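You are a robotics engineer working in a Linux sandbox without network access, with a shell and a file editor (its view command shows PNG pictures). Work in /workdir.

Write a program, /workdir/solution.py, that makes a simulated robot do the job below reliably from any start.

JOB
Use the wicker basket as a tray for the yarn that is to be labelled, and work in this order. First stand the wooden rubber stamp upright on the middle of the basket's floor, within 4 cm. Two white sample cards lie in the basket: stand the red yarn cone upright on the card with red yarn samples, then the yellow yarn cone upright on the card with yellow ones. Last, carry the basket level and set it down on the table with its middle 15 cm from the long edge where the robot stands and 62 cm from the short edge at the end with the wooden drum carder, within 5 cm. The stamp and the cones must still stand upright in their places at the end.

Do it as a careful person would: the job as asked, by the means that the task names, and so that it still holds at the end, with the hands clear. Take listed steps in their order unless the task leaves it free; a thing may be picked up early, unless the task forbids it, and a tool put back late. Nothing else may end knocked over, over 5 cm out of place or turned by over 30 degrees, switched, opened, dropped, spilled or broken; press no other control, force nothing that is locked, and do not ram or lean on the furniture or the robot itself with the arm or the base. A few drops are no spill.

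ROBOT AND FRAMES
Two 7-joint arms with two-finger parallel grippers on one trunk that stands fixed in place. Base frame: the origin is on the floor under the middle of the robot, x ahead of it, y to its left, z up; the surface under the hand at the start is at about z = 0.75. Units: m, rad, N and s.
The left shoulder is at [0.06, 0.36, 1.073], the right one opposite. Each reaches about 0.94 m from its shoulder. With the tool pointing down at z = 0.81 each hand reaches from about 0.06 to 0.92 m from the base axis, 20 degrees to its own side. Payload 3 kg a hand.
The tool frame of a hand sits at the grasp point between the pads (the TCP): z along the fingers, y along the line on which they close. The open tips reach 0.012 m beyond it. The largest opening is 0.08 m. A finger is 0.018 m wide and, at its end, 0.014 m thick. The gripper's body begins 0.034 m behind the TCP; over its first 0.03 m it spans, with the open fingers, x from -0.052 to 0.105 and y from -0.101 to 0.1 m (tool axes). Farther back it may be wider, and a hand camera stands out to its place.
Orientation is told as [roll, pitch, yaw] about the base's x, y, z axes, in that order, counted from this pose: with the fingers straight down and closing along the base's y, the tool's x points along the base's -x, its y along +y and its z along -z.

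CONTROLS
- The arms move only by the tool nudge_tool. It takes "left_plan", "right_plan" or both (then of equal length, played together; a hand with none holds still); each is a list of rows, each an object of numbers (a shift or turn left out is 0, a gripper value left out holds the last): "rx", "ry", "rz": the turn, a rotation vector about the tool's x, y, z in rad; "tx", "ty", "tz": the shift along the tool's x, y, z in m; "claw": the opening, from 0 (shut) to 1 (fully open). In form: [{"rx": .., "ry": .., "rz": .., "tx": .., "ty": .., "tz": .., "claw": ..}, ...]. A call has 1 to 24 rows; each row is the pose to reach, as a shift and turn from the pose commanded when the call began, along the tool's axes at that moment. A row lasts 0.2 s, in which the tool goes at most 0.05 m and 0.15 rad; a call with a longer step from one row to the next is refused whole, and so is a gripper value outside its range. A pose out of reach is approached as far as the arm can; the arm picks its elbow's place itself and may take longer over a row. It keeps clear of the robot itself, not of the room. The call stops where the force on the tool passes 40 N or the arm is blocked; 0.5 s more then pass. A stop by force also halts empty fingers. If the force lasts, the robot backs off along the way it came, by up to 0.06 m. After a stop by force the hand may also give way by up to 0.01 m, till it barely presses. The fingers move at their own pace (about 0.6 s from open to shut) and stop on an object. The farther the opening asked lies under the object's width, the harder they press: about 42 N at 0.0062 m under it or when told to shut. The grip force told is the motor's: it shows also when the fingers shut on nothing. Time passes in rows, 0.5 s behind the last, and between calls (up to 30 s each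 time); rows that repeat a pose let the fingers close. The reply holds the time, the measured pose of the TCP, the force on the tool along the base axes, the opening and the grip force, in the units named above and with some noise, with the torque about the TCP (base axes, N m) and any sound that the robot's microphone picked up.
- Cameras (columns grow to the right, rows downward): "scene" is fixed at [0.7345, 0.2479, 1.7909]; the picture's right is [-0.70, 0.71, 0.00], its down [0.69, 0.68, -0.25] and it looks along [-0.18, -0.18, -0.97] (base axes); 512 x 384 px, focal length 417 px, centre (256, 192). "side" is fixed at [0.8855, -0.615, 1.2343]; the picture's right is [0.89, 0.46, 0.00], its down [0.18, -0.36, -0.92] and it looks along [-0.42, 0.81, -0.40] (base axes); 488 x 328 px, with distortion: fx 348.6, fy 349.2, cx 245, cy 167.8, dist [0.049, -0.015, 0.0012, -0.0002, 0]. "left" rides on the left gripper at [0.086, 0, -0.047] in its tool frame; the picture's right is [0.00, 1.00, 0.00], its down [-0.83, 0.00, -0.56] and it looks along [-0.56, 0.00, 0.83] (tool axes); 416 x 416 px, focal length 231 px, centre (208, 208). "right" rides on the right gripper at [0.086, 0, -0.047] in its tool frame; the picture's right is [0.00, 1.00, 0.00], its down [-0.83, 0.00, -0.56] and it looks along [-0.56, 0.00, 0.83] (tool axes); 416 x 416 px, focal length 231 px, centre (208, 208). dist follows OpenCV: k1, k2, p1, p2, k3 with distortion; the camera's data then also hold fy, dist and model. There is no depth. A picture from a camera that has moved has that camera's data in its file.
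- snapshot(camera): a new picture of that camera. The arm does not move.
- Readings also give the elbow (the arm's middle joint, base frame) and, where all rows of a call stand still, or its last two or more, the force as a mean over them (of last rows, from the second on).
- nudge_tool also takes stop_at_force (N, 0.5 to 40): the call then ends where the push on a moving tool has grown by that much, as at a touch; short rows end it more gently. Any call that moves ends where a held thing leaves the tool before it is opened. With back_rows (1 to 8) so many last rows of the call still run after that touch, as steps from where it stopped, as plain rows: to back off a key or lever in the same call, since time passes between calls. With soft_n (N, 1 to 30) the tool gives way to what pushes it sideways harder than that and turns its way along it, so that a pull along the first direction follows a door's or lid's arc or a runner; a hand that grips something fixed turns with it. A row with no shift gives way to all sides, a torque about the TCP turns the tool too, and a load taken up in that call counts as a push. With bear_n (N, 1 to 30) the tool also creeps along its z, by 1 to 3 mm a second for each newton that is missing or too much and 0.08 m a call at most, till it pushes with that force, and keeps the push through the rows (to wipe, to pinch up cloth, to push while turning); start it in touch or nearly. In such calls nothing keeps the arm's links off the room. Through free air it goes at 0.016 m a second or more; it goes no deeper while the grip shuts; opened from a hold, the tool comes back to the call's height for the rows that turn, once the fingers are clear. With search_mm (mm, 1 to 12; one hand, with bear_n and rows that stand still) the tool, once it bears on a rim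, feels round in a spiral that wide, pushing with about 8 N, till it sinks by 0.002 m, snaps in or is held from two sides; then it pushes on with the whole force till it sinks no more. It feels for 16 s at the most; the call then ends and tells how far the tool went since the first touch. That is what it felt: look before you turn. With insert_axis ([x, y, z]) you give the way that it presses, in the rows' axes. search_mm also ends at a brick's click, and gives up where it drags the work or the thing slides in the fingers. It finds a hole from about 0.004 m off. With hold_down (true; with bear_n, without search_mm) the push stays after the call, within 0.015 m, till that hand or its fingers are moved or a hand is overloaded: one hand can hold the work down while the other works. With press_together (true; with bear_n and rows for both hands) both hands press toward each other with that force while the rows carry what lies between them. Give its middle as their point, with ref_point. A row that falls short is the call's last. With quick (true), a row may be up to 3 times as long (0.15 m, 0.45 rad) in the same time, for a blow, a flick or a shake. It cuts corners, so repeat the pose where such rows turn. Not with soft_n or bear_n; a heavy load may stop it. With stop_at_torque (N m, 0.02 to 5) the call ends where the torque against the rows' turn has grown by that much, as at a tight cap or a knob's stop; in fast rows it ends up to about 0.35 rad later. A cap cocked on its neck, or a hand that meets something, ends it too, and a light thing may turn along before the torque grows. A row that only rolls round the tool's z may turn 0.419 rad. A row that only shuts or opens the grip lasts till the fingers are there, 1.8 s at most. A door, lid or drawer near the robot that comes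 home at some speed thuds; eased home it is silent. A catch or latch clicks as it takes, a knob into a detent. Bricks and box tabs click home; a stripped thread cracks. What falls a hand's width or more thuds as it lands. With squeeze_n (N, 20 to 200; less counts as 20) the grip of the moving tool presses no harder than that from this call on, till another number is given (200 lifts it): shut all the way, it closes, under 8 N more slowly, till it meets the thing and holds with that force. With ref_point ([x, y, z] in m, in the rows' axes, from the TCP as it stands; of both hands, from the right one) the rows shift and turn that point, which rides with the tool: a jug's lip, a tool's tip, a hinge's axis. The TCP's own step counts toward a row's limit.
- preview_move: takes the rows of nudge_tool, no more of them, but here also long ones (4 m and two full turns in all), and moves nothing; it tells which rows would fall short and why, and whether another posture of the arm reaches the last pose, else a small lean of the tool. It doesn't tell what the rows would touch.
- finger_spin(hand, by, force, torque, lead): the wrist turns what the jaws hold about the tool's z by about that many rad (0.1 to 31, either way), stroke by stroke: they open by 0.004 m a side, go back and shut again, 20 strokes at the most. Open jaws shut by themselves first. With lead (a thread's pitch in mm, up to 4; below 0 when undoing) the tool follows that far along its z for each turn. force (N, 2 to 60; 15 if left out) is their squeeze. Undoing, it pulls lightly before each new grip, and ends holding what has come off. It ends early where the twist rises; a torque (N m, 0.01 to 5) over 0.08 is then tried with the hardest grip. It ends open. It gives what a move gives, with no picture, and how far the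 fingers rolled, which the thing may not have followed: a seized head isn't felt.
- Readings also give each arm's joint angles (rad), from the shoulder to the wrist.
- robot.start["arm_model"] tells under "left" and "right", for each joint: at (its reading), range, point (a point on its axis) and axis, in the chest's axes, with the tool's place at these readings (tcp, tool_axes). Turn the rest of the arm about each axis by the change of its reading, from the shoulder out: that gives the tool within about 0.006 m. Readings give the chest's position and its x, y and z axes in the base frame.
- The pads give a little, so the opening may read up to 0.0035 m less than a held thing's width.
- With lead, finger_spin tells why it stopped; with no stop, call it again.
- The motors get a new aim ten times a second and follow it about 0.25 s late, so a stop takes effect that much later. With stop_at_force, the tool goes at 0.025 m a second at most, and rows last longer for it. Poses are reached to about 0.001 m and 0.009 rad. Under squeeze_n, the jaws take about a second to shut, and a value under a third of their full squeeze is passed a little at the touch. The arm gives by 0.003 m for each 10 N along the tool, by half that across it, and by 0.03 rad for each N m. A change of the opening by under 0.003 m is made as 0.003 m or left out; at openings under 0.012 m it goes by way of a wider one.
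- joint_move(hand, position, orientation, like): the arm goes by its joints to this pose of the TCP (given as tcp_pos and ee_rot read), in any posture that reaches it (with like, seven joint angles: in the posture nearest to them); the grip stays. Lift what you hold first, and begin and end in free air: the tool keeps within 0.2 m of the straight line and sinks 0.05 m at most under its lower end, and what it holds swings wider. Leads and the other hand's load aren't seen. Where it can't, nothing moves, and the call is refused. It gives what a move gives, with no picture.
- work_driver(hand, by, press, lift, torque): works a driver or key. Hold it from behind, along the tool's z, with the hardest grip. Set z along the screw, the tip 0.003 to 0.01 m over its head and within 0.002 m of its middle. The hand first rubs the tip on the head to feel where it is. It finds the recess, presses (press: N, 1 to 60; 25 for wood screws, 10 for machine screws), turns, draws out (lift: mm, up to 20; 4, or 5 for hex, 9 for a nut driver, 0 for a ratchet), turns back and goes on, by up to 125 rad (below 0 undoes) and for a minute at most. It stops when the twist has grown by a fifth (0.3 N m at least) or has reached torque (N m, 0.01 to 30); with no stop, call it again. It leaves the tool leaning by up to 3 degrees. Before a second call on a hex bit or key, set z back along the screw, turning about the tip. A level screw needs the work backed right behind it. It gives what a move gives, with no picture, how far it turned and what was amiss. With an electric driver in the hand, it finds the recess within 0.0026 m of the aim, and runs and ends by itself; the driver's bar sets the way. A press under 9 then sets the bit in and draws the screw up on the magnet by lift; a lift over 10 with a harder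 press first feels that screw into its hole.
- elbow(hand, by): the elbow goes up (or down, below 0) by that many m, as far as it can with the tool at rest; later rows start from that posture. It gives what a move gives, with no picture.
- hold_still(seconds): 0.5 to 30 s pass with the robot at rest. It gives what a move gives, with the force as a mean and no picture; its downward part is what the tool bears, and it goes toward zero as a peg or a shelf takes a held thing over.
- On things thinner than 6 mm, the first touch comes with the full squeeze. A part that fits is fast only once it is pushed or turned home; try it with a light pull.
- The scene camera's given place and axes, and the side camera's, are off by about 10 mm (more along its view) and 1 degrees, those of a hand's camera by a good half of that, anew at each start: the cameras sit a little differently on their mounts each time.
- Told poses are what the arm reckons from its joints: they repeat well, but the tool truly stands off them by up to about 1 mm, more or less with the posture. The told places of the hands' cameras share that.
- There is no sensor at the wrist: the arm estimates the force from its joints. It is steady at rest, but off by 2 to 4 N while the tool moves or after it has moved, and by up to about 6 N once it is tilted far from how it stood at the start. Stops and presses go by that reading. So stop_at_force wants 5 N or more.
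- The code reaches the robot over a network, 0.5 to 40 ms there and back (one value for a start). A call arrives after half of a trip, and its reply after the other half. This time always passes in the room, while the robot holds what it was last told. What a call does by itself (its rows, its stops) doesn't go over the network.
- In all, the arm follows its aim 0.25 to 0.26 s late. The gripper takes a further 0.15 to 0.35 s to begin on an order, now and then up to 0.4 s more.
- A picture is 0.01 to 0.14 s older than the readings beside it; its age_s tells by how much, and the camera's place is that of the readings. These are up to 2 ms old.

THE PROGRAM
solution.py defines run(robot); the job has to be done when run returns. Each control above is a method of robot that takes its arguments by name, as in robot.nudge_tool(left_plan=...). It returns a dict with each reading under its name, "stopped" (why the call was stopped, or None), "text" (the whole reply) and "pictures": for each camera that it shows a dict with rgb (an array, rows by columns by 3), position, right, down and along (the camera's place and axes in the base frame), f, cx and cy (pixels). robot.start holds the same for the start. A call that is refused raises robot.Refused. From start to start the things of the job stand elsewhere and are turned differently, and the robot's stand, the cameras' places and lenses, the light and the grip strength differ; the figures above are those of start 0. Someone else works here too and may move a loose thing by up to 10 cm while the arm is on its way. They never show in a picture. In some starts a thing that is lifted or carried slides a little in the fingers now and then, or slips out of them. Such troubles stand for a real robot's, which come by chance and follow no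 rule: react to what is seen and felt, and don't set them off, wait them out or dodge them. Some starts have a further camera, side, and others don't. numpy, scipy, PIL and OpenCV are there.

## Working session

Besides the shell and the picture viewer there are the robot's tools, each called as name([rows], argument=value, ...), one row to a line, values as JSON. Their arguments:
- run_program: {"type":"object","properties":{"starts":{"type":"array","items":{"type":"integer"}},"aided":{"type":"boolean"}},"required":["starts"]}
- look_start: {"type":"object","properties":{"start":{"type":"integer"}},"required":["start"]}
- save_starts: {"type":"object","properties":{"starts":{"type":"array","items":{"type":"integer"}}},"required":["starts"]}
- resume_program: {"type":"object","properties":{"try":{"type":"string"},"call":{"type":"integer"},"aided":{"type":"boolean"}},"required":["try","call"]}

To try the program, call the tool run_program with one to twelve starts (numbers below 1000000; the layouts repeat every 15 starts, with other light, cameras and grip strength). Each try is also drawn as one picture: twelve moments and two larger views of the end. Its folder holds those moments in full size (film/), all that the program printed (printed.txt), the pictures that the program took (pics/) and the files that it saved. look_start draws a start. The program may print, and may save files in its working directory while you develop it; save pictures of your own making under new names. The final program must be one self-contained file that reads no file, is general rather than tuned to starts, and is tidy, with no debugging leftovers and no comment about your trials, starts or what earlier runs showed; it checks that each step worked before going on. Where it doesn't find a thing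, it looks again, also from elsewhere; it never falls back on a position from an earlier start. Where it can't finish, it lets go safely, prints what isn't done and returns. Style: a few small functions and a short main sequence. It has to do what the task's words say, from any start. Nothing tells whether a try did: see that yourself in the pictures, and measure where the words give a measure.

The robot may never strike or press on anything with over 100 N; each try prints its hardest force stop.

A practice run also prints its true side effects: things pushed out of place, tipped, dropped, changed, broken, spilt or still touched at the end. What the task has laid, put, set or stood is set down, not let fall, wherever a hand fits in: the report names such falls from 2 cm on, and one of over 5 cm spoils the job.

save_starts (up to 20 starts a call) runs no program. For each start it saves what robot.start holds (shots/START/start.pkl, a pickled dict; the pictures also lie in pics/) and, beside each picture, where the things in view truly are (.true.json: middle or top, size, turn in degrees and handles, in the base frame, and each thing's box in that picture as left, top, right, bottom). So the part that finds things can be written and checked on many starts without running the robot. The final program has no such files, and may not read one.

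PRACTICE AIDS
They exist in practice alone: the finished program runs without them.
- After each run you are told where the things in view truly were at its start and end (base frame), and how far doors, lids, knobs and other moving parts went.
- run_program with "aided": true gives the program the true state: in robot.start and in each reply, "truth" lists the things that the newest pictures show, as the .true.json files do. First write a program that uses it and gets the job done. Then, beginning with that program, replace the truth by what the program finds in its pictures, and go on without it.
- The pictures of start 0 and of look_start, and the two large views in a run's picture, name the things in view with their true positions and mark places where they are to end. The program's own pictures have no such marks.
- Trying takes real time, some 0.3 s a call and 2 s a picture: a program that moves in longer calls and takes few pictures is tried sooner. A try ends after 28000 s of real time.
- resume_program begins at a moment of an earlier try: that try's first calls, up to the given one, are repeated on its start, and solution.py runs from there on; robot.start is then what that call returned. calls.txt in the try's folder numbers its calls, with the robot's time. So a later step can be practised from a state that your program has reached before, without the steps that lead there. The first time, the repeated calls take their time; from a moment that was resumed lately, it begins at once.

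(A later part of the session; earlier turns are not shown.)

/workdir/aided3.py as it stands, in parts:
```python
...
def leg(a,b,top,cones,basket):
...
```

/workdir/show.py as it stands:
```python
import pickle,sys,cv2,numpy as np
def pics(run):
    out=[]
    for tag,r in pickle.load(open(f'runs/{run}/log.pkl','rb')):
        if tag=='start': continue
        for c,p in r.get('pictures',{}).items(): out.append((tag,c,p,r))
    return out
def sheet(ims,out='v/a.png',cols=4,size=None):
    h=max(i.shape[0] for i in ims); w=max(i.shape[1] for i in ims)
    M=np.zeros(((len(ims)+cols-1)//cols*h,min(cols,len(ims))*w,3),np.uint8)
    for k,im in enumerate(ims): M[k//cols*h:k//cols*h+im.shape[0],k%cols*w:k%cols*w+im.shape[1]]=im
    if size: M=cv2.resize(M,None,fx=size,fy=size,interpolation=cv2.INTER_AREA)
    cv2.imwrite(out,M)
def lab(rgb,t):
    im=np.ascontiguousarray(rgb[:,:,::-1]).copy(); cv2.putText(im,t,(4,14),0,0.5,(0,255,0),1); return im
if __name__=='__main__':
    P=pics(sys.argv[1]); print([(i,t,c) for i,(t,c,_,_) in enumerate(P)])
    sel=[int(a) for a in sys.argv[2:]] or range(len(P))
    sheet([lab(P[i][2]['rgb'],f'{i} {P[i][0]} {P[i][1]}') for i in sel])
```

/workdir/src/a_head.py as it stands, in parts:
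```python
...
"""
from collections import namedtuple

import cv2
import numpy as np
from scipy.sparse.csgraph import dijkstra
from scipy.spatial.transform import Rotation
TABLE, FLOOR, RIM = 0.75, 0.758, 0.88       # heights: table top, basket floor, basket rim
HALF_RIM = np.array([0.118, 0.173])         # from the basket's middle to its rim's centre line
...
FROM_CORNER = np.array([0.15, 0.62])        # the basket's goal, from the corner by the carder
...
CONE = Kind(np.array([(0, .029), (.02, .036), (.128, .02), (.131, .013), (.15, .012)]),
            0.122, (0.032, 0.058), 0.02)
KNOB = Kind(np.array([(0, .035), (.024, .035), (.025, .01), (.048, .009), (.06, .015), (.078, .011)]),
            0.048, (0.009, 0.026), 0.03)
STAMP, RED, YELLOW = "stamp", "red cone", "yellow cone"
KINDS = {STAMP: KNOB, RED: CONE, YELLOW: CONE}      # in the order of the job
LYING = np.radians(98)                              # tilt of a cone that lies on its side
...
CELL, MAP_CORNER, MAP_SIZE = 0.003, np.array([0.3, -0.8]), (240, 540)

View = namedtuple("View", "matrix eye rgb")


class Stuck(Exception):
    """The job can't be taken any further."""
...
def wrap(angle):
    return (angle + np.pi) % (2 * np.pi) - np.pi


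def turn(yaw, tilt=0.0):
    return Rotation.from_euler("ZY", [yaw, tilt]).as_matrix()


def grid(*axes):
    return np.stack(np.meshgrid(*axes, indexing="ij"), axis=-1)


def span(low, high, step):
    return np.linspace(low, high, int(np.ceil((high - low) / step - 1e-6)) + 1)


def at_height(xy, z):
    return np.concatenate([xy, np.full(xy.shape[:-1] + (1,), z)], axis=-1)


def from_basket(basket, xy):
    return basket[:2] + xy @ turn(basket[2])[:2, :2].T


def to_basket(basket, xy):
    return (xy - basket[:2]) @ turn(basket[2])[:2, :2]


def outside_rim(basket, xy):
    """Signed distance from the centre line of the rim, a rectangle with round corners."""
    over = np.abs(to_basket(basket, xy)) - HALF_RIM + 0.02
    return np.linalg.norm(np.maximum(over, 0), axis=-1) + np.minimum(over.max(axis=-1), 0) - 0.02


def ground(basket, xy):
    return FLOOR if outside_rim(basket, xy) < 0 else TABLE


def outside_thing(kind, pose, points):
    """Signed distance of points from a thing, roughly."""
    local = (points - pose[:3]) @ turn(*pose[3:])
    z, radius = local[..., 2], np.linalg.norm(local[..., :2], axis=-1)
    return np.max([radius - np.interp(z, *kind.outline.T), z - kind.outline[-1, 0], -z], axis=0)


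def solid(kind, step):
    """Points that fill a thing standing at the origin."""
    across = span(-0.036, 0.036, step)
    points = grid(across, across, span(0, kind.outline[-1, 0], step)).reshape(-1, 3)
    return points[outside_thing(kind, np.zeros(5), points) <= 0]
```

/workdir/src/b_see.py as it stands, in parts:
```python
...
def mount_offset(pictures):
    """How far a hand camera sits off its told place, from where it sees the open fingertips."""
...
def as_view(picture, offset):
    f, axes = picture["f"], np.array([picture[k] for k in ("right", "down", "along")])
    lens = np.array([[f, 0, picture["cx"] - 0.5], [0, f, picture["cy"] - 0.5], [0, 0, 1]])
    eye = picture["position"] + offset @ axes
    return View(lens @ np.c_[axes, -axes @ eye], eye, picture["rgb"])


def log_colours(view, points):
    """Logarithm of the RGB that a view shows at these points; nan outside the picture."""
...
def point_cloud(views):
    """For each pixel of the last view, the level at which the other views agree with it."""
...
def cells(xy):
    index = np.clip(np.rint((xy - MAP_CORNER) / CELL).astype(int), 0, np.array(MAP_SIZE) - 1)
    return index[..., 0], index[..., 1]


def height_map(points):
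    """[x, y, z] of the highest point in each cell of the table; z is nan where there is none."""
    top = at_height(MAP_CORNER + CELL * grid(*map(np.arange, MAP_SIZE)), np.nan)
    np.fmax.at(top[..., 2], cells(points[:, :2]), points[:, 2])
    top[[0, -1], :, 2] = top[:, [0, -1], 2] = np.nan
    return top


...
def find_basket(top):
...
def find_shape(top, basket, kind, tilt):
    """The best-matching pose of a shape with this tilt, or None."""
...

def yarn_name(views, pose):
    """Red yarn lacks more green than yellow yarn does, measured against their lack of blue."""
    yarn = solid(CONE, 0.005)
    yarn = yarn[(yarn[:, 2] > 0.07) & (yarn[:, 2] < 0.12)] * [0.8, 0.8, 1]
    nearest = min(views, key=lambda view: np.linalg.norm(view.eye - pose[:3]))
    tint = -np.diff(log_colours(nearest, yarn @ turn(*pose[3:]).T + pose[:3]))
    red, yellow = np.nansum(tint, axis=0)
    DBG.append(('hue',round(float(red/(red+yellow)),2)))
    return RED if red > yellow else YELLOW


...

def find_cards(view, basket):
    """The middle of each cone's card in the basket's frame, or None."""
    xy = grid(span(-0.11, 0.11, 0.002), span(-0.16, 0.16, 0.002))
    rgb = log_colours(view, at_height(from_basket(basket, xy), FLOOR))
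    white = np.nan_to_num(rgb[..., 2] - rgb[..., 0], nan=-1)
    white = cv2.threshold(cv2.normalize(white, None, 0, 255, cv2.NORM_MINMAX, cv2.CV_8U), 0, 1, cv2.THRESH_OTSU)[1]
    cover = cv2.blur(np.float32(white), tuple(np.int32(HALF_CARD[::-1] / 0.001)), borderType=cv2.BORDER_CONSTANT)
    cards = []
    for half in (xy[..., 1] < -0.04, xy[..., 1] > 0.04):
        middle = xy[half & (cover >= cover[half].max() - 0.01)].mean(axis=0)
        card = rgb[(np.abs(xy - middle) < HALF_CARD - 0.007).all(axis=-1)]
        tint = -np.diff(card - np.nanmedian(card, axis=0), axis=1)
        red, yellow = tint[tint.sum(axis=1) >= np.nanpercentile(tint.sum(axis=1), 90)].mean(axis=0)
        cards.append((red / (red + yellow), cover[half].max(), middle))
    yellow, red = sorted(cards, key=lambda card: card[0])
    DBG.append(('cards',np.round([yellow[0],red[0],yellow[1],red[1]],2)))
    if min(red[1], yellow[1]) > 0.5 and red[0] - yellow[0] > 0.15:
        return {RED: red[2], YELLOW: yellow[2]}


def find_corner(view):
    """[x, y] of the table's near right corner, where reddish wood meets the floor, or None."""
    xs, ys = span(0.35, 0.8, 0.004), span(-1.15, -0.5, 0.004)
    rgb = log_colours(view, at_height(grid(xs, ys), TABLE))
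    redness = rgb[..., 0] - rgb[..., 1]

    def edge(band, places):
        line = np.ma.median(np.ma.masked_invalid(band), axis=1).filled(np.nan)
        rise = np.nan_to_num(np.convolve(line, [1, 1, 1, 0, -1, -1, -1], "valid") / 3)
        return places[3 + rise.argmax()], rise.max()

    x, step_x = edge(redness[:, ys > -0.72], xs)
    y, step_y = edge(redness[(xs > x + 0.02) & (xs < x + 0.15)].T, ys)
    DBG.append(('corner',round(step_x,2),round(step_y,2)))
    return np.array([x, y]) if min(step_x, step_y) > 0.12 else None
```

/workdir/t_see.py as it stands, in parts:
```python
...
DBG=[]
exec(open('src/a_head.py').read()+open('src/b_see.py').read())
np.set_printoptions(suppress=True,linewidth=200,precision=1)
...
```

```bash
cd /workdir && python3 - <<'E'
s=open('src/b_see.py').read()
a=s.index("def yarn_name"); b=s.index("def find_cards")
s=s[:a]+'''def redness(tints):
    """Near 1 for red and near 0 for yellow, from samples of log(R / G) and log(G / B)."""
    red, yellow = np.nansum(tints, axis=0)
    return red / (red + yellow + 1e-9)


def yarn_redness(views, pose):
    yarn = solid(CONE, 0.005)
    yarn = yarn[(yarn[:, 2] > 0.07) & (yarn[:, 2] < 0.12)] * [0.8, 0.8, 1]
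    nearest = min(views, key=lambda view: np.linalg.norm(view.eye - pose[:3]))
    return redness(-np.diff(log_colours(nearest, yarn @ turn(*pose[3:]).T + pose[:3])))


def wipe_basket(top, basket):
    top[np.abs(outside_rim(basket, top[..., :2]) + 0.004) < 0.022, 2] = np.nan


def wipe_thing(top, kind, pose):
    top[outside_thing(kind, pose, top) < 0.015, 2] = np.nan


def find_things(top, views, basket):
    """The poses of all three things by name, or None. What is found is wiped off the map."""
    wipe_basket(top, basket)
    cones = []
    for tilt in (0, 0, LYING, LYING):
        pose = find_shape(top, basket, CONE, tilt) if len(cones) < 2 else None
        if pose is not None:
            cones.append(pose)
            wipe_thing(top, CONE, pose)
    stamp = find_shape(top, basket, KNOB, 0)
    if stamp is None or len(cones) < 2:
        return None
    yellow, red = sorted(cones, key=lambda pose: yarn_redness(views, pose))
    DBG.append(('hue',round(yarn_redness(views,yellow),2),round(yarn_redness(views,red),2)))
    return {STAMP: stamp, RED: red, YELLOW: yellow}


'''+s[b:]
s=s.replace('''        red, yellow = tint[tint.sum(axis=1) >= np.nanpercentile(tint.sum(axis=1), 90)].mean(axis=0)
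        cards.append((red / (red + yellow), cover[half].max(), middle))''','''        samples = tint[tint.sum(axis=1) >= np.nanpercentile(tint.sum(axis=1), 90)]
        cards.append((redness(samples), cover[half].max(), middle))''')
s=s.replace("red[0] - yellow[0] > 0.15","red[0] - yellow[0] > 0.1")
s=s.replace("    redness = rgb[..., 0] - rgb[..., 1]","    wood = rgb[..., 0] - rgb[..., 1]").replace("edge(redness[","edge(wood[")
open('src/b_see.py','w').write(s)
s=open('src/a_head.py').read()
s=s.replace('''View = namedtuple("View", "matrix eye rgb")
''','''HOVER = 0.96                                # an empty hand clears everything at this height
REACH = 0.705                               # from shoulder to wrist

View = namedtuple("View", "matrix eye rgb")
Scene = namedtuple("Scene", "corner basket things")
''')
open('src/a_head.py','w').write(s)
E
cat > src/c_plan.py <<'E'

# ---------------------------------------------------------------- planning

def box(*sides):
    return grid(*[span(low, high, 0.016) for low, high in sides]).reshape(-1, 3)


HAND = np.vstack([box((-.032, .032), (-.103, .103), (-.12, -.034)),      # in the tool's axes
                  box((-.054, .106), (-.02, .02), (-.075, -.032)),
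                  box((-.009, .009), (.04, .055), (-.034, .012)),
                  box((-.009, .009), (-.055, -.04), (-.034, .012))])


def tool_axes(pose):
    return Rotation.from_euler("ZYX", pose[3:] * [1, -1, 1]).as_matrix() * [-1, 1, -1]


def with_z(pose, z):
    return np.r_[pose[:2], z, pose[3:]]


def hover(pose):
    return with_z(pose, HOVER - (HAND @ tool_axes(pose)[2]).min())


def shoulder(hand):
    return np.array([0.06, 0.36 * SIDES[hand], 1.073])


def wrist(hand, pose):
    along = tool_axes(pose)[:, 2]
    flange = pose[:3] - 0.207 * along
    outward = np.cross(np.cross(along, flange - shoulder(hand)), along)
    return flange - 0.088 * outward / np.linalg.norm(outward)


def reach(hand, *poses):
    return max(np.linalg.norm(wrist(hand, pose) - shoulder(hand)) for pose in poses)


def room(scene, points):
    """Distance of each point from the nearest of the basket's walls and the things."""
    z, side = points[..., 2], outside_rim(scene.basket, points[..., :2])
    wall = np.max([side - 0.008, -side - np.interp(z, [FLOOR, RIM], [0.028, 0.008]), z - RIM], axis=0)
    return np.min([wall] + [outside_thing(KINDS[name], pose, points)
                            for name, pose in scene.things.items()], axis=0)


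def best_pose(scene, hand, point, turns):
    """Cost and pose of the easiest and roomiest way to bring the TCP to a point."""
    best = (np.inf, None)
    x, y, _ = point - shoulder(hand)
    for yaw, lean in turns:
        twist = wrap((yaw - np.arctan2(y, x)) * SIDES[hand] + 0.8) - 0.8
        pose = np.r_[point, np.arctan2(y, x) + twist * SIDES[hand], lean, 0]
        far = reach(hand, pose, with_z(pose, point[2] + 0.19))
        if far > REACH or not -3.32 < twist < 1.75:
            continue
        body = point + HAND @ tool_axes(pose).T
        joint = wrist(hand, pose)
        arm = np.array([point - 0.17 * tool_axes(pose)[:, 2], joint, 0.8 * joint + 0.2 * shoulder(hand)])
        gap = min(room(scene, body).min(), room(scene, arm).min() - 0.06, body[:, 2].min() - TABLE + 0.005)
        cost = 0.15 * abs(twist) + 60 * max(0, 0.03 - gap) + 30 * max(0, far - 0.69)
        if gap > 0.008 and cost < best[0]:
            best = (cost, pose)
    return best


def grips(scene, kind, pose):
    """For each hand and its lean on the upright thing: cost and pose of the best grip there."""
    point, (yaw, tilt) = pose[:3] + kind.grip * turn(*pose[3:])[:, 2], pose[3:]
    found = {}
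    for hand, lean in product(SIDES, np.radians(np.arange(-70, 71, 10))):
        turns = ([(yaw, lean - tilt), (yaw + np.pi, lean + tilt)] if tilt else
                 [(any_yaw, lean) for any_yaw in np.radians(np.arange(0, 360, 10))])
        cost, grip = best_pose(scene, hand, point, [t for t in turns if abs(t[1]) < 1.25])
        if grip is not None:
            found[hand, lean] = (cost + 0.75 * abs(grip[4]), grip)
    return found


def best_leg(picks, places):
    legs = [(picks[key][0] + places[key][0], key[0], picks[key][1], places[key][1])
            for key in picks if key in places]
    return min(legs, key=lambda leg: leg[0], default=(np.inf,))


def plan_move(scene, kind, pose, target):
    """Hand, pick and place: to the target, or else to a free spot on the table on the way."""
    picks = grips(scene, kind, pose)
    places = grips(scene, kind, np.r_[target, FLOOR, 0, 0])
    legs = [best_leg(picks, places)]
    if legs[0][0] == np.inf or pose[4]:
        spots = grid(scene.corner[0] + span(0.07, 0.19, 0.06), span(-0.3, 0.15, 0.05)).reshape(-1, 2)
        legs = [(np.inf,)]
        for xy in spots[(room(scene, at_height(spots, TABLE + 0.02)) > 0.06) & (outside_rim(scene.basket, spots) > 0.06)]:
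            stops = grips(scene, kind, np.r_[xy, TABLE, 0, 0])
            cost, *leg = best_leg(picks, stops)
            legs.append((cost + best_leg(stops, places)[0] + np.linalg.norm(xy - pose[:2]), *leg))
    return min(legs, key=lambda leg: leg[0])[1:]


def floor_plan(scene, start, end):
    """Corners of a short way that keeps over the table and, where it can, off other things."""
    xy = MAP_CORNER + CELL * grid(*map(np.arange, MAP_SIZE))
    behind = xy[..., 0] - scene.corner[0]
    risk = (np.clip((0.05 - room(scene, at_height(xy, FLOOR + 0.02))) / 0.04, 0, 1)
            + 3 * np.clip((0.07 - behind) / 0.05, 0, 1) * (outside_rim(scene.basket, xy) > 0)
            + (xy[..., 0] > max(scene.corner[0] + 0.26, start[0] + 0.02, end[0] + 0.07)))
    low, high = np.minimum(start, end) - 0.09, np.maximum(start, end) + 0.09
    nodes = np.vstack([start, end, grid(*map(span, low, high, (0.015, 0.04))).reshape(-1, 2)])
    steps = nodes[None] - nodes[:, None]
    mean_risk = np.mean([risk[cells(nodes[:, None] + t * steps)] for t in np.linspace(0, 1, 30)], axis=0)
    costs = np.linalg.norm(steps, axis=-1) * (1 + 6 * mean_risk) + 0.02
    onward, way = dijkstra(costs, indices=1, return_predecessors=True)[1], [0]
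    while way[-1] != 1:
        way.append(onward[way[-1]])
    return nodes[way]


def carry_way(scene, load, start, end):
    """Hand poses from over `start` to over `end`, no higher than hand and load need to be."""
    corners = floor_plan(scene, start[:2], end[:2])
    marks = np.r_[0, np.cumsum(np.linalg.norm(np.diff(corners, axis=0), axis=1) + 1e-6)]
    way = np.linspace(start, end, len(span(0, marks[-1], 0.04)) + 1)
    for axis in (0, 1):
        way[:, axis] = np.interp(np.linspace(0, marks[-1], len(way)), marks, corners[:, axis])
    for pose in way:
        body = np.vstack([HAND, load]) @ tool_axes(pose).T
        pose[2] = FLOOR + 0.05 - body[:, 2].min()
        while room(scene, pose[:3] + body - [0, 0, 0.015]).min() < 0.015:
            pose[2] += 0.005
    need = maximum_filter1d(way[:, 2], 3)
    way[:, 2] = np.minimum(np.maximum.accumulate(need), np.maximum.accumulate(need[::-1])[::-1])
    return way


def rim_grips(basket, end):
    """Poses of both hands on the short sides, in line with the middle and within reach."""
    def grip(hand, place, shift, lean):
        xy = from_basket(place, SIDES[hand] * np.array([shift, HALF_RIM[1]]))
        return np.r_[xy, RIM - 0.021 + 0.025 * lean, place[2], lean, -0.38 * SIDES[hand]]

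    def cost(choice):
        shift, *leans = choice
        far = max(reach(hand, grip(hand, place, shift, lean) + [0, 0, 0.05, 0, 0, 0])
                  for hand, lean in zip(SIDES, leans) for place in (basket, end))
        return abs(shift) + np.sum(np.square(leans)) + 20 * max(0, far - 0.695)

    shift, *leans = min(product(span(-0.06, 0.06, 0.02), *[span(0, 0.5, 0.1)] * 2), key=cost)
    return {hand: grip(hand, basket, shift, lean) for hand, lean in zip(SIDES, leans)}

E
cat > src/d_act.py <<'E'

# ---------------------------------------------------------------- the robot

class Arms:
    """Moves the hands through poses in the base frame and looks through their cameras."""

    def __init__(self, robot):
        self.robot, self.state = robot, robot.start
        self.yaws, self.offsets = dict.fromkeys(SIDES, 0.0), {}

    def pose(self, hand):
        roll, pitch, yaw = self.state[hand + "_ee_rot"]
        yaw = self.yaws[hand] + wrap(yaw - self.yaws[hand])
        return np.r_[self.state[hand + "_tcp_pos"], yaw, -pitch, roll]

    def holds(self, hand, widths):
        return widths[0] < self.state[hand + "_opening"] < widths[1]

    def move(self, ways, step=0.045, claw=None, **options):
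        """Play each hand's pose, or list of poses, together. True if they arrived."""
        def row(start, pose):
            axes = tool_axes(start)
            spin = Rotation.from_matrix(axes.T @ tool_axes(pose)).as_rotvec()
            values = np.r_[(pose - start)[:3] @ axes, spin].tolist()
            grip = {} if claw is None else {"claw": claw}
            return dict(zip(("tx", "ty", "tz", "rx", "ry", "rz"), values), **grip)

        todo = list(np.stack([np.atleast_2d(way) for way in ways.values()], axis=1))
        while todo:
            poses = [np.array([self.pose(hand) for hand in ways])]
            while todo and len(poses) <= 20:
                gap = todo[0] - poses[-1]
                count = np.ceil(max(np.linalg.norm(gap[:, :3], axis=1).max() / step,
                                    np.abs(gap[:, 3:]).sum(axis=1).max() / 0.14, 1))
                poses.append(poses[-1] + gap / count)
                if count == 1:
                    todo.pop(0)
            plans = {hand + "_plan": [row(poses[0][i], pose[i]) for pose in poses[1:]]
                     for i, hand in enumerate(ways)}
            self.state = self.robot.nudge_tool(**plans, **options)
            self.yaws.update(zip(ways, (poses[0] + poses[-1])[:, 3] / 2))
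            miss = np.abs(poses[-1] - [self.pose(hand) for hand in ways])
            if self.state["stopped"] or (miss > [0.015] * 3 + [0.1] * 3).any():
                return False
        return True

    def grip(self, hands, claw, **options):
        self.move({hand: self.pose(hand) for hand in hands}, claw=claw, **options)

    def rise(self, hands, step=0.045):
        poses = {hand: self.pose(hand) for hand in hands}
        self.move({h: with_z(p, max(p[2], hover(p)[2])) for h, p in poses.items()}, step)

    def picture(self, hand):
        return self.robot.snapshot(camera=hand)["pictures"][hand]

    def view(self, hand, pose):
        self.move({hand: pose}, claw=1)
        return as_view(self.picture(hand), self.offsets.get(hand, np.zeros(3)))

    def scan(self, poses, spread):
        """A height map from five places around each hand's pose, and the middle views."""
        pictures = {hand: [] for hand in poses}
        for x, y in spread * np.array([(1, 0), (0, 1), (-1, 0), (0, -1), (0, 0)]):
            self.move({hand: pose + [x, y, 0, 0, 0, 0] for hand, pose in poses.items()}, claw=1)
            for hand in poses:
                pictures[hand].append(self.picture(hand))
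        for hand in poses.keys() - self.offsets.keys():
            self.offsets[hand] = mount_offset(pictures[hand])
        views = [[as_view(p, self.offsets[hand]) for p in pictures[hand]] for hand in poses]
        return height_map(np.vstack([point_cloud(v) for v in views])), [v[-1] for v in views]


# ---------------------------------------------------------------- the steps

def parked(hand):
    return np.array([0.45, 0.58 * SIDES[hand], 1.15, 0, 0, 0])


def look_for_corner(arms):
    """The corner of the table between the robot's edge and the drum carder's end, on its right."""
    for x, y in [(0.55, -0.65), (0.48, -0.78), (0.62, -0.72)]:
        corner = find_corner(arms.view("right", np.array([x, y, 1.15, 0, -0.2, 0])))
        if corner is not None:
            return corner
    raise Stuck("the corner of the table wasn't found")


def survey(arms, corner):
    """Where the basket and the three things are; looks from other places until all are seen."""
    arms.rise(SIDES)
    for x, left, right, z in [(0.63, 0.3, -0.17, 1.13), (0.66, 0.2, -0.3, 1.08),
                              (0.66, 0.42, -0.05, 1.08), (0.58, 0.12, -0.38, 1.13)]:
        top, views = arms.scan({hand: np.array([x, y, z, 0, -0.2, 0])
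                                for hand, y in zip(SIDES, (left, right))}, 0.04)
        basket = find_basket(top)
        if basket is not None:
            strip = np.abs(top[..., 0] - corner[0] - 0.18) < 0.19
            top[~strip | (top[..., 1] < corner[1] + 0.25), 2] = np.nan
            things = find_things(top, views, basket)
            if things:
                return Scene(corner, basket, things)
    raise Stuck("the basket, both cones and the upright stamp weren't all to be seen")


def look_for_cards(arms, basket):
    hand = "left" if basket[1] > 0 else "right"
    for x, y, z in [(0, 0, 0.99), (-0.02, 0.03, 1.03), (0.02, -0.03, 0.97)]:
        cards = find_cards(arms.view(hand, np.r_[basket[:2] + [x, y], z, basket[2], 0, 0]), basket)
        if cards:
            return cards
    raise Stuck("the two sample cards weren't told apart")


def pick_up(arms, scene, hand, kind, pose, pick):
    """Look at the thing from close by and take hold of it. Its pose as seen, or None."""
    lookout = hover(np.r_[pick[:4], np.clip(pick[4], -0.55, 0.35), 0])
    top = arms.scan({hand: lookout}, 0.02)[0]
    wipe_basket(top, scene.basket)
    for name, other in scene.things.items():
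        wipe_thing(top, KINDS[name], other)
    top[np.linalg.norm(top[..., :2] - pick[:2], axis=-1) > 0.06 + 0.05 * pose[4], 2] = np.nan
    seen = find_shape(top, scene.basket, kind, pose[4])
    if seen is None:
        return None
    aim = np.r_[seen[:3] + kind.grip * turn(*seen[3:])[:, 2], pick[3] + wrap(seen[3] - pose[3]), pick[4:]]
    if np.linalg.norm((aim - pick)[:3]) > 0.02 or abs(aim[3] - pick[3]) > 0.4:
        return None
    if not (arms.move({hand: hover(aim)}) and arms.move({hand: aim}, stop_at_force=10)):
        return None
    arms.grip([hand], 0, squeeze_n=40)
    if arms.holds(hand, kind.widths):
        return seen
    arms.grip([hand], 1)


def move_thing(arms, scene, name, target):
    """Take a thing to its target, or one stage nearer. True if it was set down at the target."""
    kind, pose = KINDS[name], scene.things[name]
    scene = scene._replace(things={n: p for n, p in scene.things.items() if n != name})
    plan = plan_move(scene, kind, pose, target)
    if not plan:
        raise Stuck(f"no hand can take the {name} to its place")
    hand, pick, place = plan
    arms.move({other: parked(other) for other in SIDES if other != hand})
    pose = pick_up(arms, scene, hand, kind, pose, pick)
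    if pose is None:
        return False
    pick = arms.pose(hand)
    load = (solid(kind, 0.008) @ turn(*pose[3:]).T + pose[:3] - pick[:3]) @ tool_axes(pick)
    for spot in (place, pick):
        way = carry_way(scene, load, arms.pose(hand), spot)
        if arms.move({hand: np.vstack([way, with_z(spot, spot[2] + 0.035)])}):
            arms.move({hand: with_z(spot, spot[2] - 0.012)}, stop_at_force=6)
        lost = "left the tool" in (arms.state["stopped"] or "")
        if lost or np.linalg.norm((arms.pose(hand) - spot)[:3]) < 0.03:
            break
    arms.grip([hand], 0.8)
    arms.rise([hand], step=0.03)
    return not lost and spot is place and np.linalg.norm(place[:2] - target) < 0.01


def carry_basket(arms, basket, goal):
    """Lift the basket by both short sides, carry it just over the table and set it down."""
    end = np.r_[goal, 0]
    lookouts = {hand: np.r_[grip[:2] - [0.03, 0], 1.02, grip[3], 0, 0]
                for hand, grip in rim_grips(basket, end).items()}
    seen = find_basket(arms.scan(lookouts, 0.025)[0])
    if seen is None or np.linalg.norm(seen[:2] - basket[:2]) > 0.03:
        return
    grips = rim_grips(seen, end)
    if (arms.move({hand: [hover(grip), with_z(grip, RIM + 0.05)] for hand, grip in grips.items()}, claw=0.5)
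            and arms.move(grips, stop_at_force=10)):
        arms.grip(SIDES, 0, squeeze_n=200)
        if all(arms.holds(hand, (0.007, 0.022)) for hand in SIDES):
            held = {hand: arms.pose(hand) for hand in SIDES}
            stations = [seen, np.r_[end[0], 0.75 * seen[1] + 0.25 * end[1], 0], end]
            arms.move({hand: [np.r_[from_basket(place, to_basket(seen, pose[:2])), pose[2] + 0.025,
                                    pose[3] + place[2] - seen[2], pose[4:]] for place in stations]
                       for hand, pose in held.items()}, step=0.025)
            arms.move({hand: with_z(arms.pose(hand), pose[2] - 0.008) for hand, pose in held.items()},
                      stop_at_force=12)
        arms.grip(SIDES, 0.5)
    arms.rise(SIDES, step=0.025)


def stands_at(scene, name, target):
    pose = scene.things[name]
    return not pose[4] and np.linalg.norm(pose[:2] - target) < KINDS[name].slack


def run(robot):
    arms, placed, carried = Arms(robot), [], False
    try:
        scene = survey(arms, look_for_corner(arms))
        goal = scene.corner + FROM_CORNER
        places = {STAMP: np.zeros(2), **look_for_cards(arms, scene.basket)}
        for _ in range(20):
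            targets = {name: from_basket(scene.basket, places[name]) for name in KINDS}
            placed = list(takewhile(lambda name: stands_at(scene, name, targets[name]), placed))
            if len(placed) < len(KINDS):
                name = list(KINDS)[len(placed)]
                if move_thing(arms, scene, name, targets[name]):
                    placed.append(name)
            elif np.linalg.norm(scene.basket[:2] - goal) > 0.025:
                carry_basket(arms, scene.basket, goal)
            else:
                print("Done: the loaded basket stands in its place.")
                return
            scene = survey(arms, scene.corner)
        raise Stuck("too many tries")
    except (Stuck, robot.Refused) as why:
        todo = [f"the {name}" for name in KINDS if name not in placed] + ["the basket"]
        print(f"Stopped: {why}. Not put in place: {', '.join(todo)}.")
E
python3 - <<'E'
s=open('/workdir/src/a_head.py').read()
s=s.replace("from collections import namedtuple\n","from collections import namedtuple\nfrom itertools import product, takewhile\n").replace("from scipy.sparse","from scipy.ndimage import maximum_filter1d\nfrom scipy.sparse")
open('/workdir/src/a_head.py','w').write(s)
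E
cat > t_pl.py <<'E'
import pickle,glob,sys,time,numpy as np
DBG=[]
exec(''.join(open(f).read() for f in sorted(glob.glob('src/[a-d]_*.py'))))
from show import sheet,lab
np.set_printoptions(suppress=True,linewidth=200,precision=2)
NAMES={STAMP:'rubber stamp',RED:'red yarn cone',YELLOW:'yellow yarn cone'}
def draw(scene,ways,t):
    xy=MAP_CORNER+CELL*grid(*map(np.arange,MAP_SIZE)); im=np.full(MAP_SIZE+(3,),200,np.uint8)
    im[xy[...,0]<scene.corner[0]]=90; im[room(scene,at_height(xy,FLOOR+0.02))<0]=(120,80,40)
    for w,c in ways:
        for p in w:
            i,j=cells(p[:2]); cv2.circle(im,(int(j),int(i)),max(1,int((p[2]-0.9)*30)),c,1)
    return lab(im[30:200,120:480][::-1,::-1],t)
if __name__=='__main__':
  ims=[]
  for f in sorted(glob.glob('cache/*.pkl')):
    T=pickle.load(open(f,'rb'))[2]['truth']; tb=T['wicker basket']; b=np.r_[tb['centre'][:2],wrap(2*np.radians(tb['yaw']-90))/2]
    corner=np.array(T['pine table front strip']['top'][:2])+[0.02,-0.33]-FROM_CORNER
    things={n:np.r_[T[t]['centre'][:2],TABLE,0,0] for n,t in NAMES.items()}; ways=[]; print(f,{h:g[:5] for h,g in rim_grips(b,np.r_[corner+FROM_CORNER,0]).items()})
    for n,tn,c in((STAMP,'wicker basket',(0,0,0)),(RED,'red yarn sample card',(255,0,0)),(YELLOW,'yellow yarn sample card',(0,130,0))):
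        target=np.array(T[tn]['centre'][:2])
        for _ in range(3):
            t0=time.time(); pose=things.pop(n); sc=Scene(corner,b,things); h,pick,place=plan_move(sc,KINDS[n],pose,target); t1=time.time()
            load=(solid(KINDS[n],0.008)+pose[:3]-pick[:3])@tool_axes(pick); w=carry_way(sc,load,pick,place); ways.append((w,c))
            print('  ',n[:3],h[0],pick[:5],place[:5],'foot',(w[:,2].max()-KINDS[n].grip).round(3),'reach',round(reach(h,*w),3),round(t1-t0,1),round(time.time()-t1,1))
            things[n]=np.r_[place[:2],ground(b,place[:2]),0,0]
            if np.linalg.norm(place[:2]-target)<0.01: break
    ims.append(draw(Scene(corner,b,things),ways,f[10:-4]))
  sheet(ims,cols=3,size=1.4)
E
python3 t_pl.py
```

```text
cache/008_start0.pkl {'left': array([0.69, 0.47, 0.86, 0.  , 0.  ]), 'right': array([0.69, 0.13, 0.86, 0.  , 0.  ])}
   sta r [ 0.73 -0.18  0.8   1.92  0.  ] [ 0.61 -0.25  0.8   0.7   0.  ] foot 0.808 reach 0.608 5.4 0.1
   sta l [ 0.61 -0.25  0.8  -4.01 -0.35] [ 0.69  0.3   0.81  0.   -0.35] foot 0.913 reach 0.67 0.7 0.3
   red l [ 0.76 -0.07  0.87 -0.52  0.35] [ 0.69  0.2   0.88 -1.05  0.35] foot 0.913 reach 0.671 0.6 0.1
   yel l [ 0.61 -0.1   0.87 -0.7   0.  ] [0.69 0.4  0.88 1.05 0.  ] foot 0.913 reach 0.626 0.7 0.2
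cache/008_start10.pkl {'left': array([0.8 , 0.48, 0.86, 0.09, 0.1 ]), 'right': array([0.75, 0.13, 0.86, 0.09, 0.2 ])}
   sta r [ 0.72 -0.27  0.8   0.    0.  ] [ 0.66  0.    0.8  -1.05  0.  ] foot 0.863 reach 0.617 5.0 0.1
   sta l [ 0.66  0.    0.8  -1.05 -0.17] [ 0.77  0.3   0.81 -0.52 -0.17] foot 0.913 reach 0.686 0.7 0.1
   red l [ 0.77 -0.05  0.87 -0.52  0.35] [0.76 0.4  0.88 1.05 0.35] foot 0.913 reach 0.662 0.5 0.1
   yel l [ 0.64 -0.15  0.87 -0.7   0.17] [ 0.78  0.21  0.88 -1.05  0.17] foot 0.913 reach 0.676 0.6 0.2
cache/008_start3.pkl {'left': array([0.58, 0.54, 0.86, 0.17, 0.  ]), 'right': array([0.64, 0.2 , 0.86, 0.17, 0.  ])}
   sta l [ 0.66 -0.18  0.8  -3.32 -0.17] [ 0.61  0.37  0.81 -0.35 -0.17] foot 0.913 reach 0.687 0.7 0.2
   red l [ 0.67  0.02  0.87 -0.52  0.  ] [0.59 0.46 0.88 1.22 0.  ] foot 0.913 reach 0.618 0.7 0.2
   yel l [ 0.55 -0.08  0.87 -0.7   0.  ] [ 0.63  0.27  0.88 -0.87  0.  ] foot 0.913 reach 0.572 0.9 0.1
cache/009_start11.pkl {'left': array([0.68, 0.48, 0.86, 0.02, 0.  ]), 'right': array([0.68, 0.13, 0.86, 0.02, 0.  ])}
   sta r [ 0.61 -0.33  0.8  -0.52  0.  ] [0.61 0.   0.8  0.87 0.  ] foot 0.853 reach 0.57 5.4 0.1
   sta l [ 0.61  0.    0.8  -0.7  -0.35] [ 0.68  0.3   0.81  0.   -0.35] foot 0.913 reach 0.646 0.7 0.1
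   red l [ 0.73 -0.1   0.87 -0.52  0.35] [0.68 0.4  0.88 1.05 0.35] foot 0.913 reach 0.665 0.6 0.2
   yel l [ 0.58 -0.19  0.87 -0.87  0.  ] [ 0.68  0.21  0.88 -1.05  0.  ] foot 0.913 reach 0.689 0.7 0.2
cache/009_start12.pkl {'left': array([0.64, 0.56, 0.86, 0.1 , 0.  ]), 'right': array([0.67, 0.21, 0.86, 0.1 , 0.1 ])}
   sta l [ 0.73 -0.18  0.8  -3.32 -0.52] [ 0.66  0.38  0.81 -0.   -0.52] foot 0.913 reach 0.693 0.6 0.2
   red l [ 0.76  0.06  0.87 -0.35  0.  ] [0.65 0.48 0.88 1.22 0.  ] foot 0.913 reach 0.675 0.6 0.2
   yel l [ 0.65 -0.01  0.87 -0.52  0.  ] [ 0.67  0.29  0.88 -0.87  0.  ] foot 0.913 reach 0.609 0.8 0.1
cache/009_start13.pkl {'left': array([0.6 , 0.42, 0.86, 0.14, 0.  ]), 'right': array([0.64, 0.08, 0.86, 0.14, 0.  ])}
   sta l [ 0.6  -0.25  0.8  -3.14 -0.35] [ 0.62  0.25  0.81  0.17 -0.35] foot 0.913 reach 0.684 0.8 0.2
   red l [ 0.67 -0.08  0.87 -0.87  0.  ] [ 0.61  0.34  0.88 -0.87  0.  ] foot 0.913 reach 0.662 0.7 0.1
   yel l [ 0.55 -0.06  0.87 -0.87  0.  ] [ 0.63  0.16  0.88 -0.87  0.  ] foot 0.913 reach 0.597 0.8 0.1
cache/009_start14.pkl {'left': array([ 0.7 ,  0.46,  0.86, -0.07,  0.  ]), 'right': array([ 0.67,  0.12,  0.86, -0.07,  0.  ])}
   sta r [ 0.69 -0.24  0.8   1.4   0.17] [0.61 0.   0.8  0.87 0.17] foot 0.873 reach 0.581 4.8 0.1
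   sta l [ 0.61  0.    0.8  -2.27 -0.35] [ 0.69  0.29  0.81  0.   -0.35] foot 0.913 reach 0.618 0.8 0.1
   red l [0.73 0.   0.87 1.05 0.  ] [ 0.68  0.19  0.88 -1.05  0.  ] foot 0.913 reach 0.678 0.7 0.1
   yel l [ 0.62 -0.15  0.87 -0.7   0.  ] [0.69 0.38 0.88 1.05 0.  ] foot 0.913 reach 0.675 0.7 0.2
cache/009_start15.pkl {'left': array([0.69, 0.47, 0.86, 0.  , 0.  ]), 'right': array([0.69, 0.13, 0.86, 0.  , 0.  ])}
   sta r [ 0.73 -0.18  0.8   1.92  0.  ] [ 0.61 -0.25  0.8   0.7   0.  ] foot 0.808 reach 0.608 5.3 0.1
   sta l [ 0.61 -0.25  0.8  -4.01 -0.35] [ 0.69  0.3   0.81  0.   -0.35] foot 0.913 reach 0.67 0.7 0.3
   red l [ 0.76 -0.07  0.87 -0.52  0.35] [ 0.69  0.2   0.88 -1.05  0.35] foot 0.913 reach 0.671 0.8 0.2
   yel l [ 0.61 -0.1   0.87 -0.7   0.  ] [0.69 0.4  0.88 1.05 0.  ] foot 0.913 reach 0.626 0.9 0.2
cache/009_start2.pkl {'left': array([0.7 , 0.48, 0.86, 0.09, 0.  ]), 'right': array([0.73, 0.13, 0.86, 0.09, 0.1 ])}
   sta r [ 0.7  -0.35  0.8   0.    0.  ] [0.61 0.   0.8  0.52 0.  ] foot 0.853 reach 0.569 4.9 0.1
   sta l [ 0.61  0.    0.8  -0.87 -0.35] [ 0.72  0.3   0.81  0.   -0.35] foot 0.913 reach 0.681 0.8 0.1
   red l [ 0.74 -0.11  0.87 -0.52  0.35] [ 0.73  0.21  0.88 -0.87  0.35] foot 0.913 reach 0.673 0.6 0.1
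   yel l [ 0.59 -0.23  0.87 -0.87  0.17] [0.71 0.4  0.88 1.22 0.17] foot 0.913 reach 0.679 0.7 0.4
cache/009_start4.pkl {'left': array([ 0.71,  0.46,  0.86, -0.05,  0.  ]), 'right': array([ 0.69,  0.11,  0.86, -0.05,  0.  ])}
   sta r [ 0.77 -0.22  0.8  -0.17  0.  ] [ 0.66 -0.25  0.8   0.35  0.  ] foot 0.808 reach 0.635 3.8 0.1
   sta l [ 0.66 -0.25  0.8  -3.32 -0.52] [ 0.7   0.28  0.81 -0.17 -0.52] foot 0.913 reach 0.743 0.6 0.2
   red l [ 0.81 -0.06  0.87 -0.35  0.52] [0.7  0.38 0.88 0.87 0.52] foot 0.913 reach 0.681 0.5 0.2
   yel l [ 0.68 -0.09  0.87 -0.7   0.17] [ 0.69  0.19  0.88 -1.05  0.17] foot 0.913 reach 0.642 0.7 0.1
cache/009_start5.pkl {'left': array([0.66, 0.28, 0.86, 0.17, 0.  ]), 'right': array([ 0.72, -0.06,  0.86,  0.17,  0.  ])}
   sta r [ 0.71 -0.28  0.8  -1.22 -0.35] [ 0.69  0.11  0.81  3.32 -0.35] foot 0.913 reach 0.657 0.7 0.1
   red r [ 0.74 -0.17  0.87  0.87  0.35] [0.68 0.2  0.88 1.05 0.35] foot 0.913 reach 0.684 0.7 0.1
   yel r [ 0.62 -0.19  0.87  0.7   0.  ] [0.71 0.01 0.88 1.22 0.  ] foot 0.913 reach 0.684 0.7 0.1
cache/009_start6.pkl {'left': array([ 0.61,  0.48,  0.86, -0.05,  0.  ]), 'right': array([ 0.59,  0.13,  0.86, -0.05,  0.  ])}
   sta l [ 0.65 -0.16  0.8  -0.52  0.  ] [0.6  0.31 0.81 0.7  0.  ] foot 0.913 reach 0.696 0.7 0.2
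   red l [ 0.73 -0.01  0.87 -0.52  0.17] [0.61 0.4  0.88 1.05 0.17] foot 0.913 reach 0.649 0.6 0.2
   yel l [ 0.62 -0.04  0.87 -0.7   0.  ] [ 0.6   0.21  0.88 -1.05  0.  ] foot 0.913 reach 0.598 1.2 0.1
cache/009_start7.pkl {'left': array([ 0.65,  0.47,  0.86, -0.07,  0.  ]), 'right': array([ 0.62,  0.13,  0.86, -0.07,  0.  ])}
   sta l [ 0.71 -0.13  0.8  -2.62 -0.52] [ 0.64  0.3   0.81 -0.17 -0.52] foot 0.913 reach 0.697 0.7 0.2
   red l [ 0.73 -0.03  0.87 -0.7   0.17] [ 0.63  0.2   0.88 -1.05  0.17] foot 0.913 reach 0.66 0.8 0.1
   yel l [ 0.6  -0.01  0.87 -0.87  0.  ] [0.64 0.4  0.88 1.05 0.  ] foot 0.923 reach 0.616 0.8 0.2
cache/009_start8.pkl {'left': array([0.66, 0.63, 0.86, 0.03, 0.  ]), 'right': array([0.59, 0.28, 0.86, 0.03, 0.  ])}
   sta l [ 0.59 -0.17  0.8  -2.09 -0.35] [ 0.63  0.46  0.81  0.   -0.35] foot 0.913 reach 0.686 0.7 0.2
   red l [ 0.71 -0.06  0.87 -0.52  0.17] [ 0.63  0.36  0.88 -1.05  0.17] foot 0.913 reach 0.647 0.7 0.2
   yel l [ 0.55 -0.07  0.87 -0.7   0.  ] [0.62 0.55 0.88 1.05 0.  ] foot 0.913 reach 0.568 0.8 0.3
cache/009_start9.pkl {'left': array([0.69, 0.37, 0.86, 0.  , 0.  ]), 'right': array([0.69, 0.03, 0.86, 0.  , 0.  ])}
   sta l [ 0.63 -0.25  0.8  -3.49 -0.35] [ 0.69  0.2   0.81  0.   -0.35] foot 0.913 reach 0.69 1.0 0.2
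   red r [ 0.78 -0.09  0.87  0.87  0.17] [0.69 0.1  0.88 0.7  0.17] foot 0.913 reach 0.677 0.9 0.1
   yel l [ 0.59 -0.09  0.87  0.7   0.  ] [ 0.69  0.29  0.88 -1.05  0.  ] foot 0.913 reach 0.617 1.0 0.2
```

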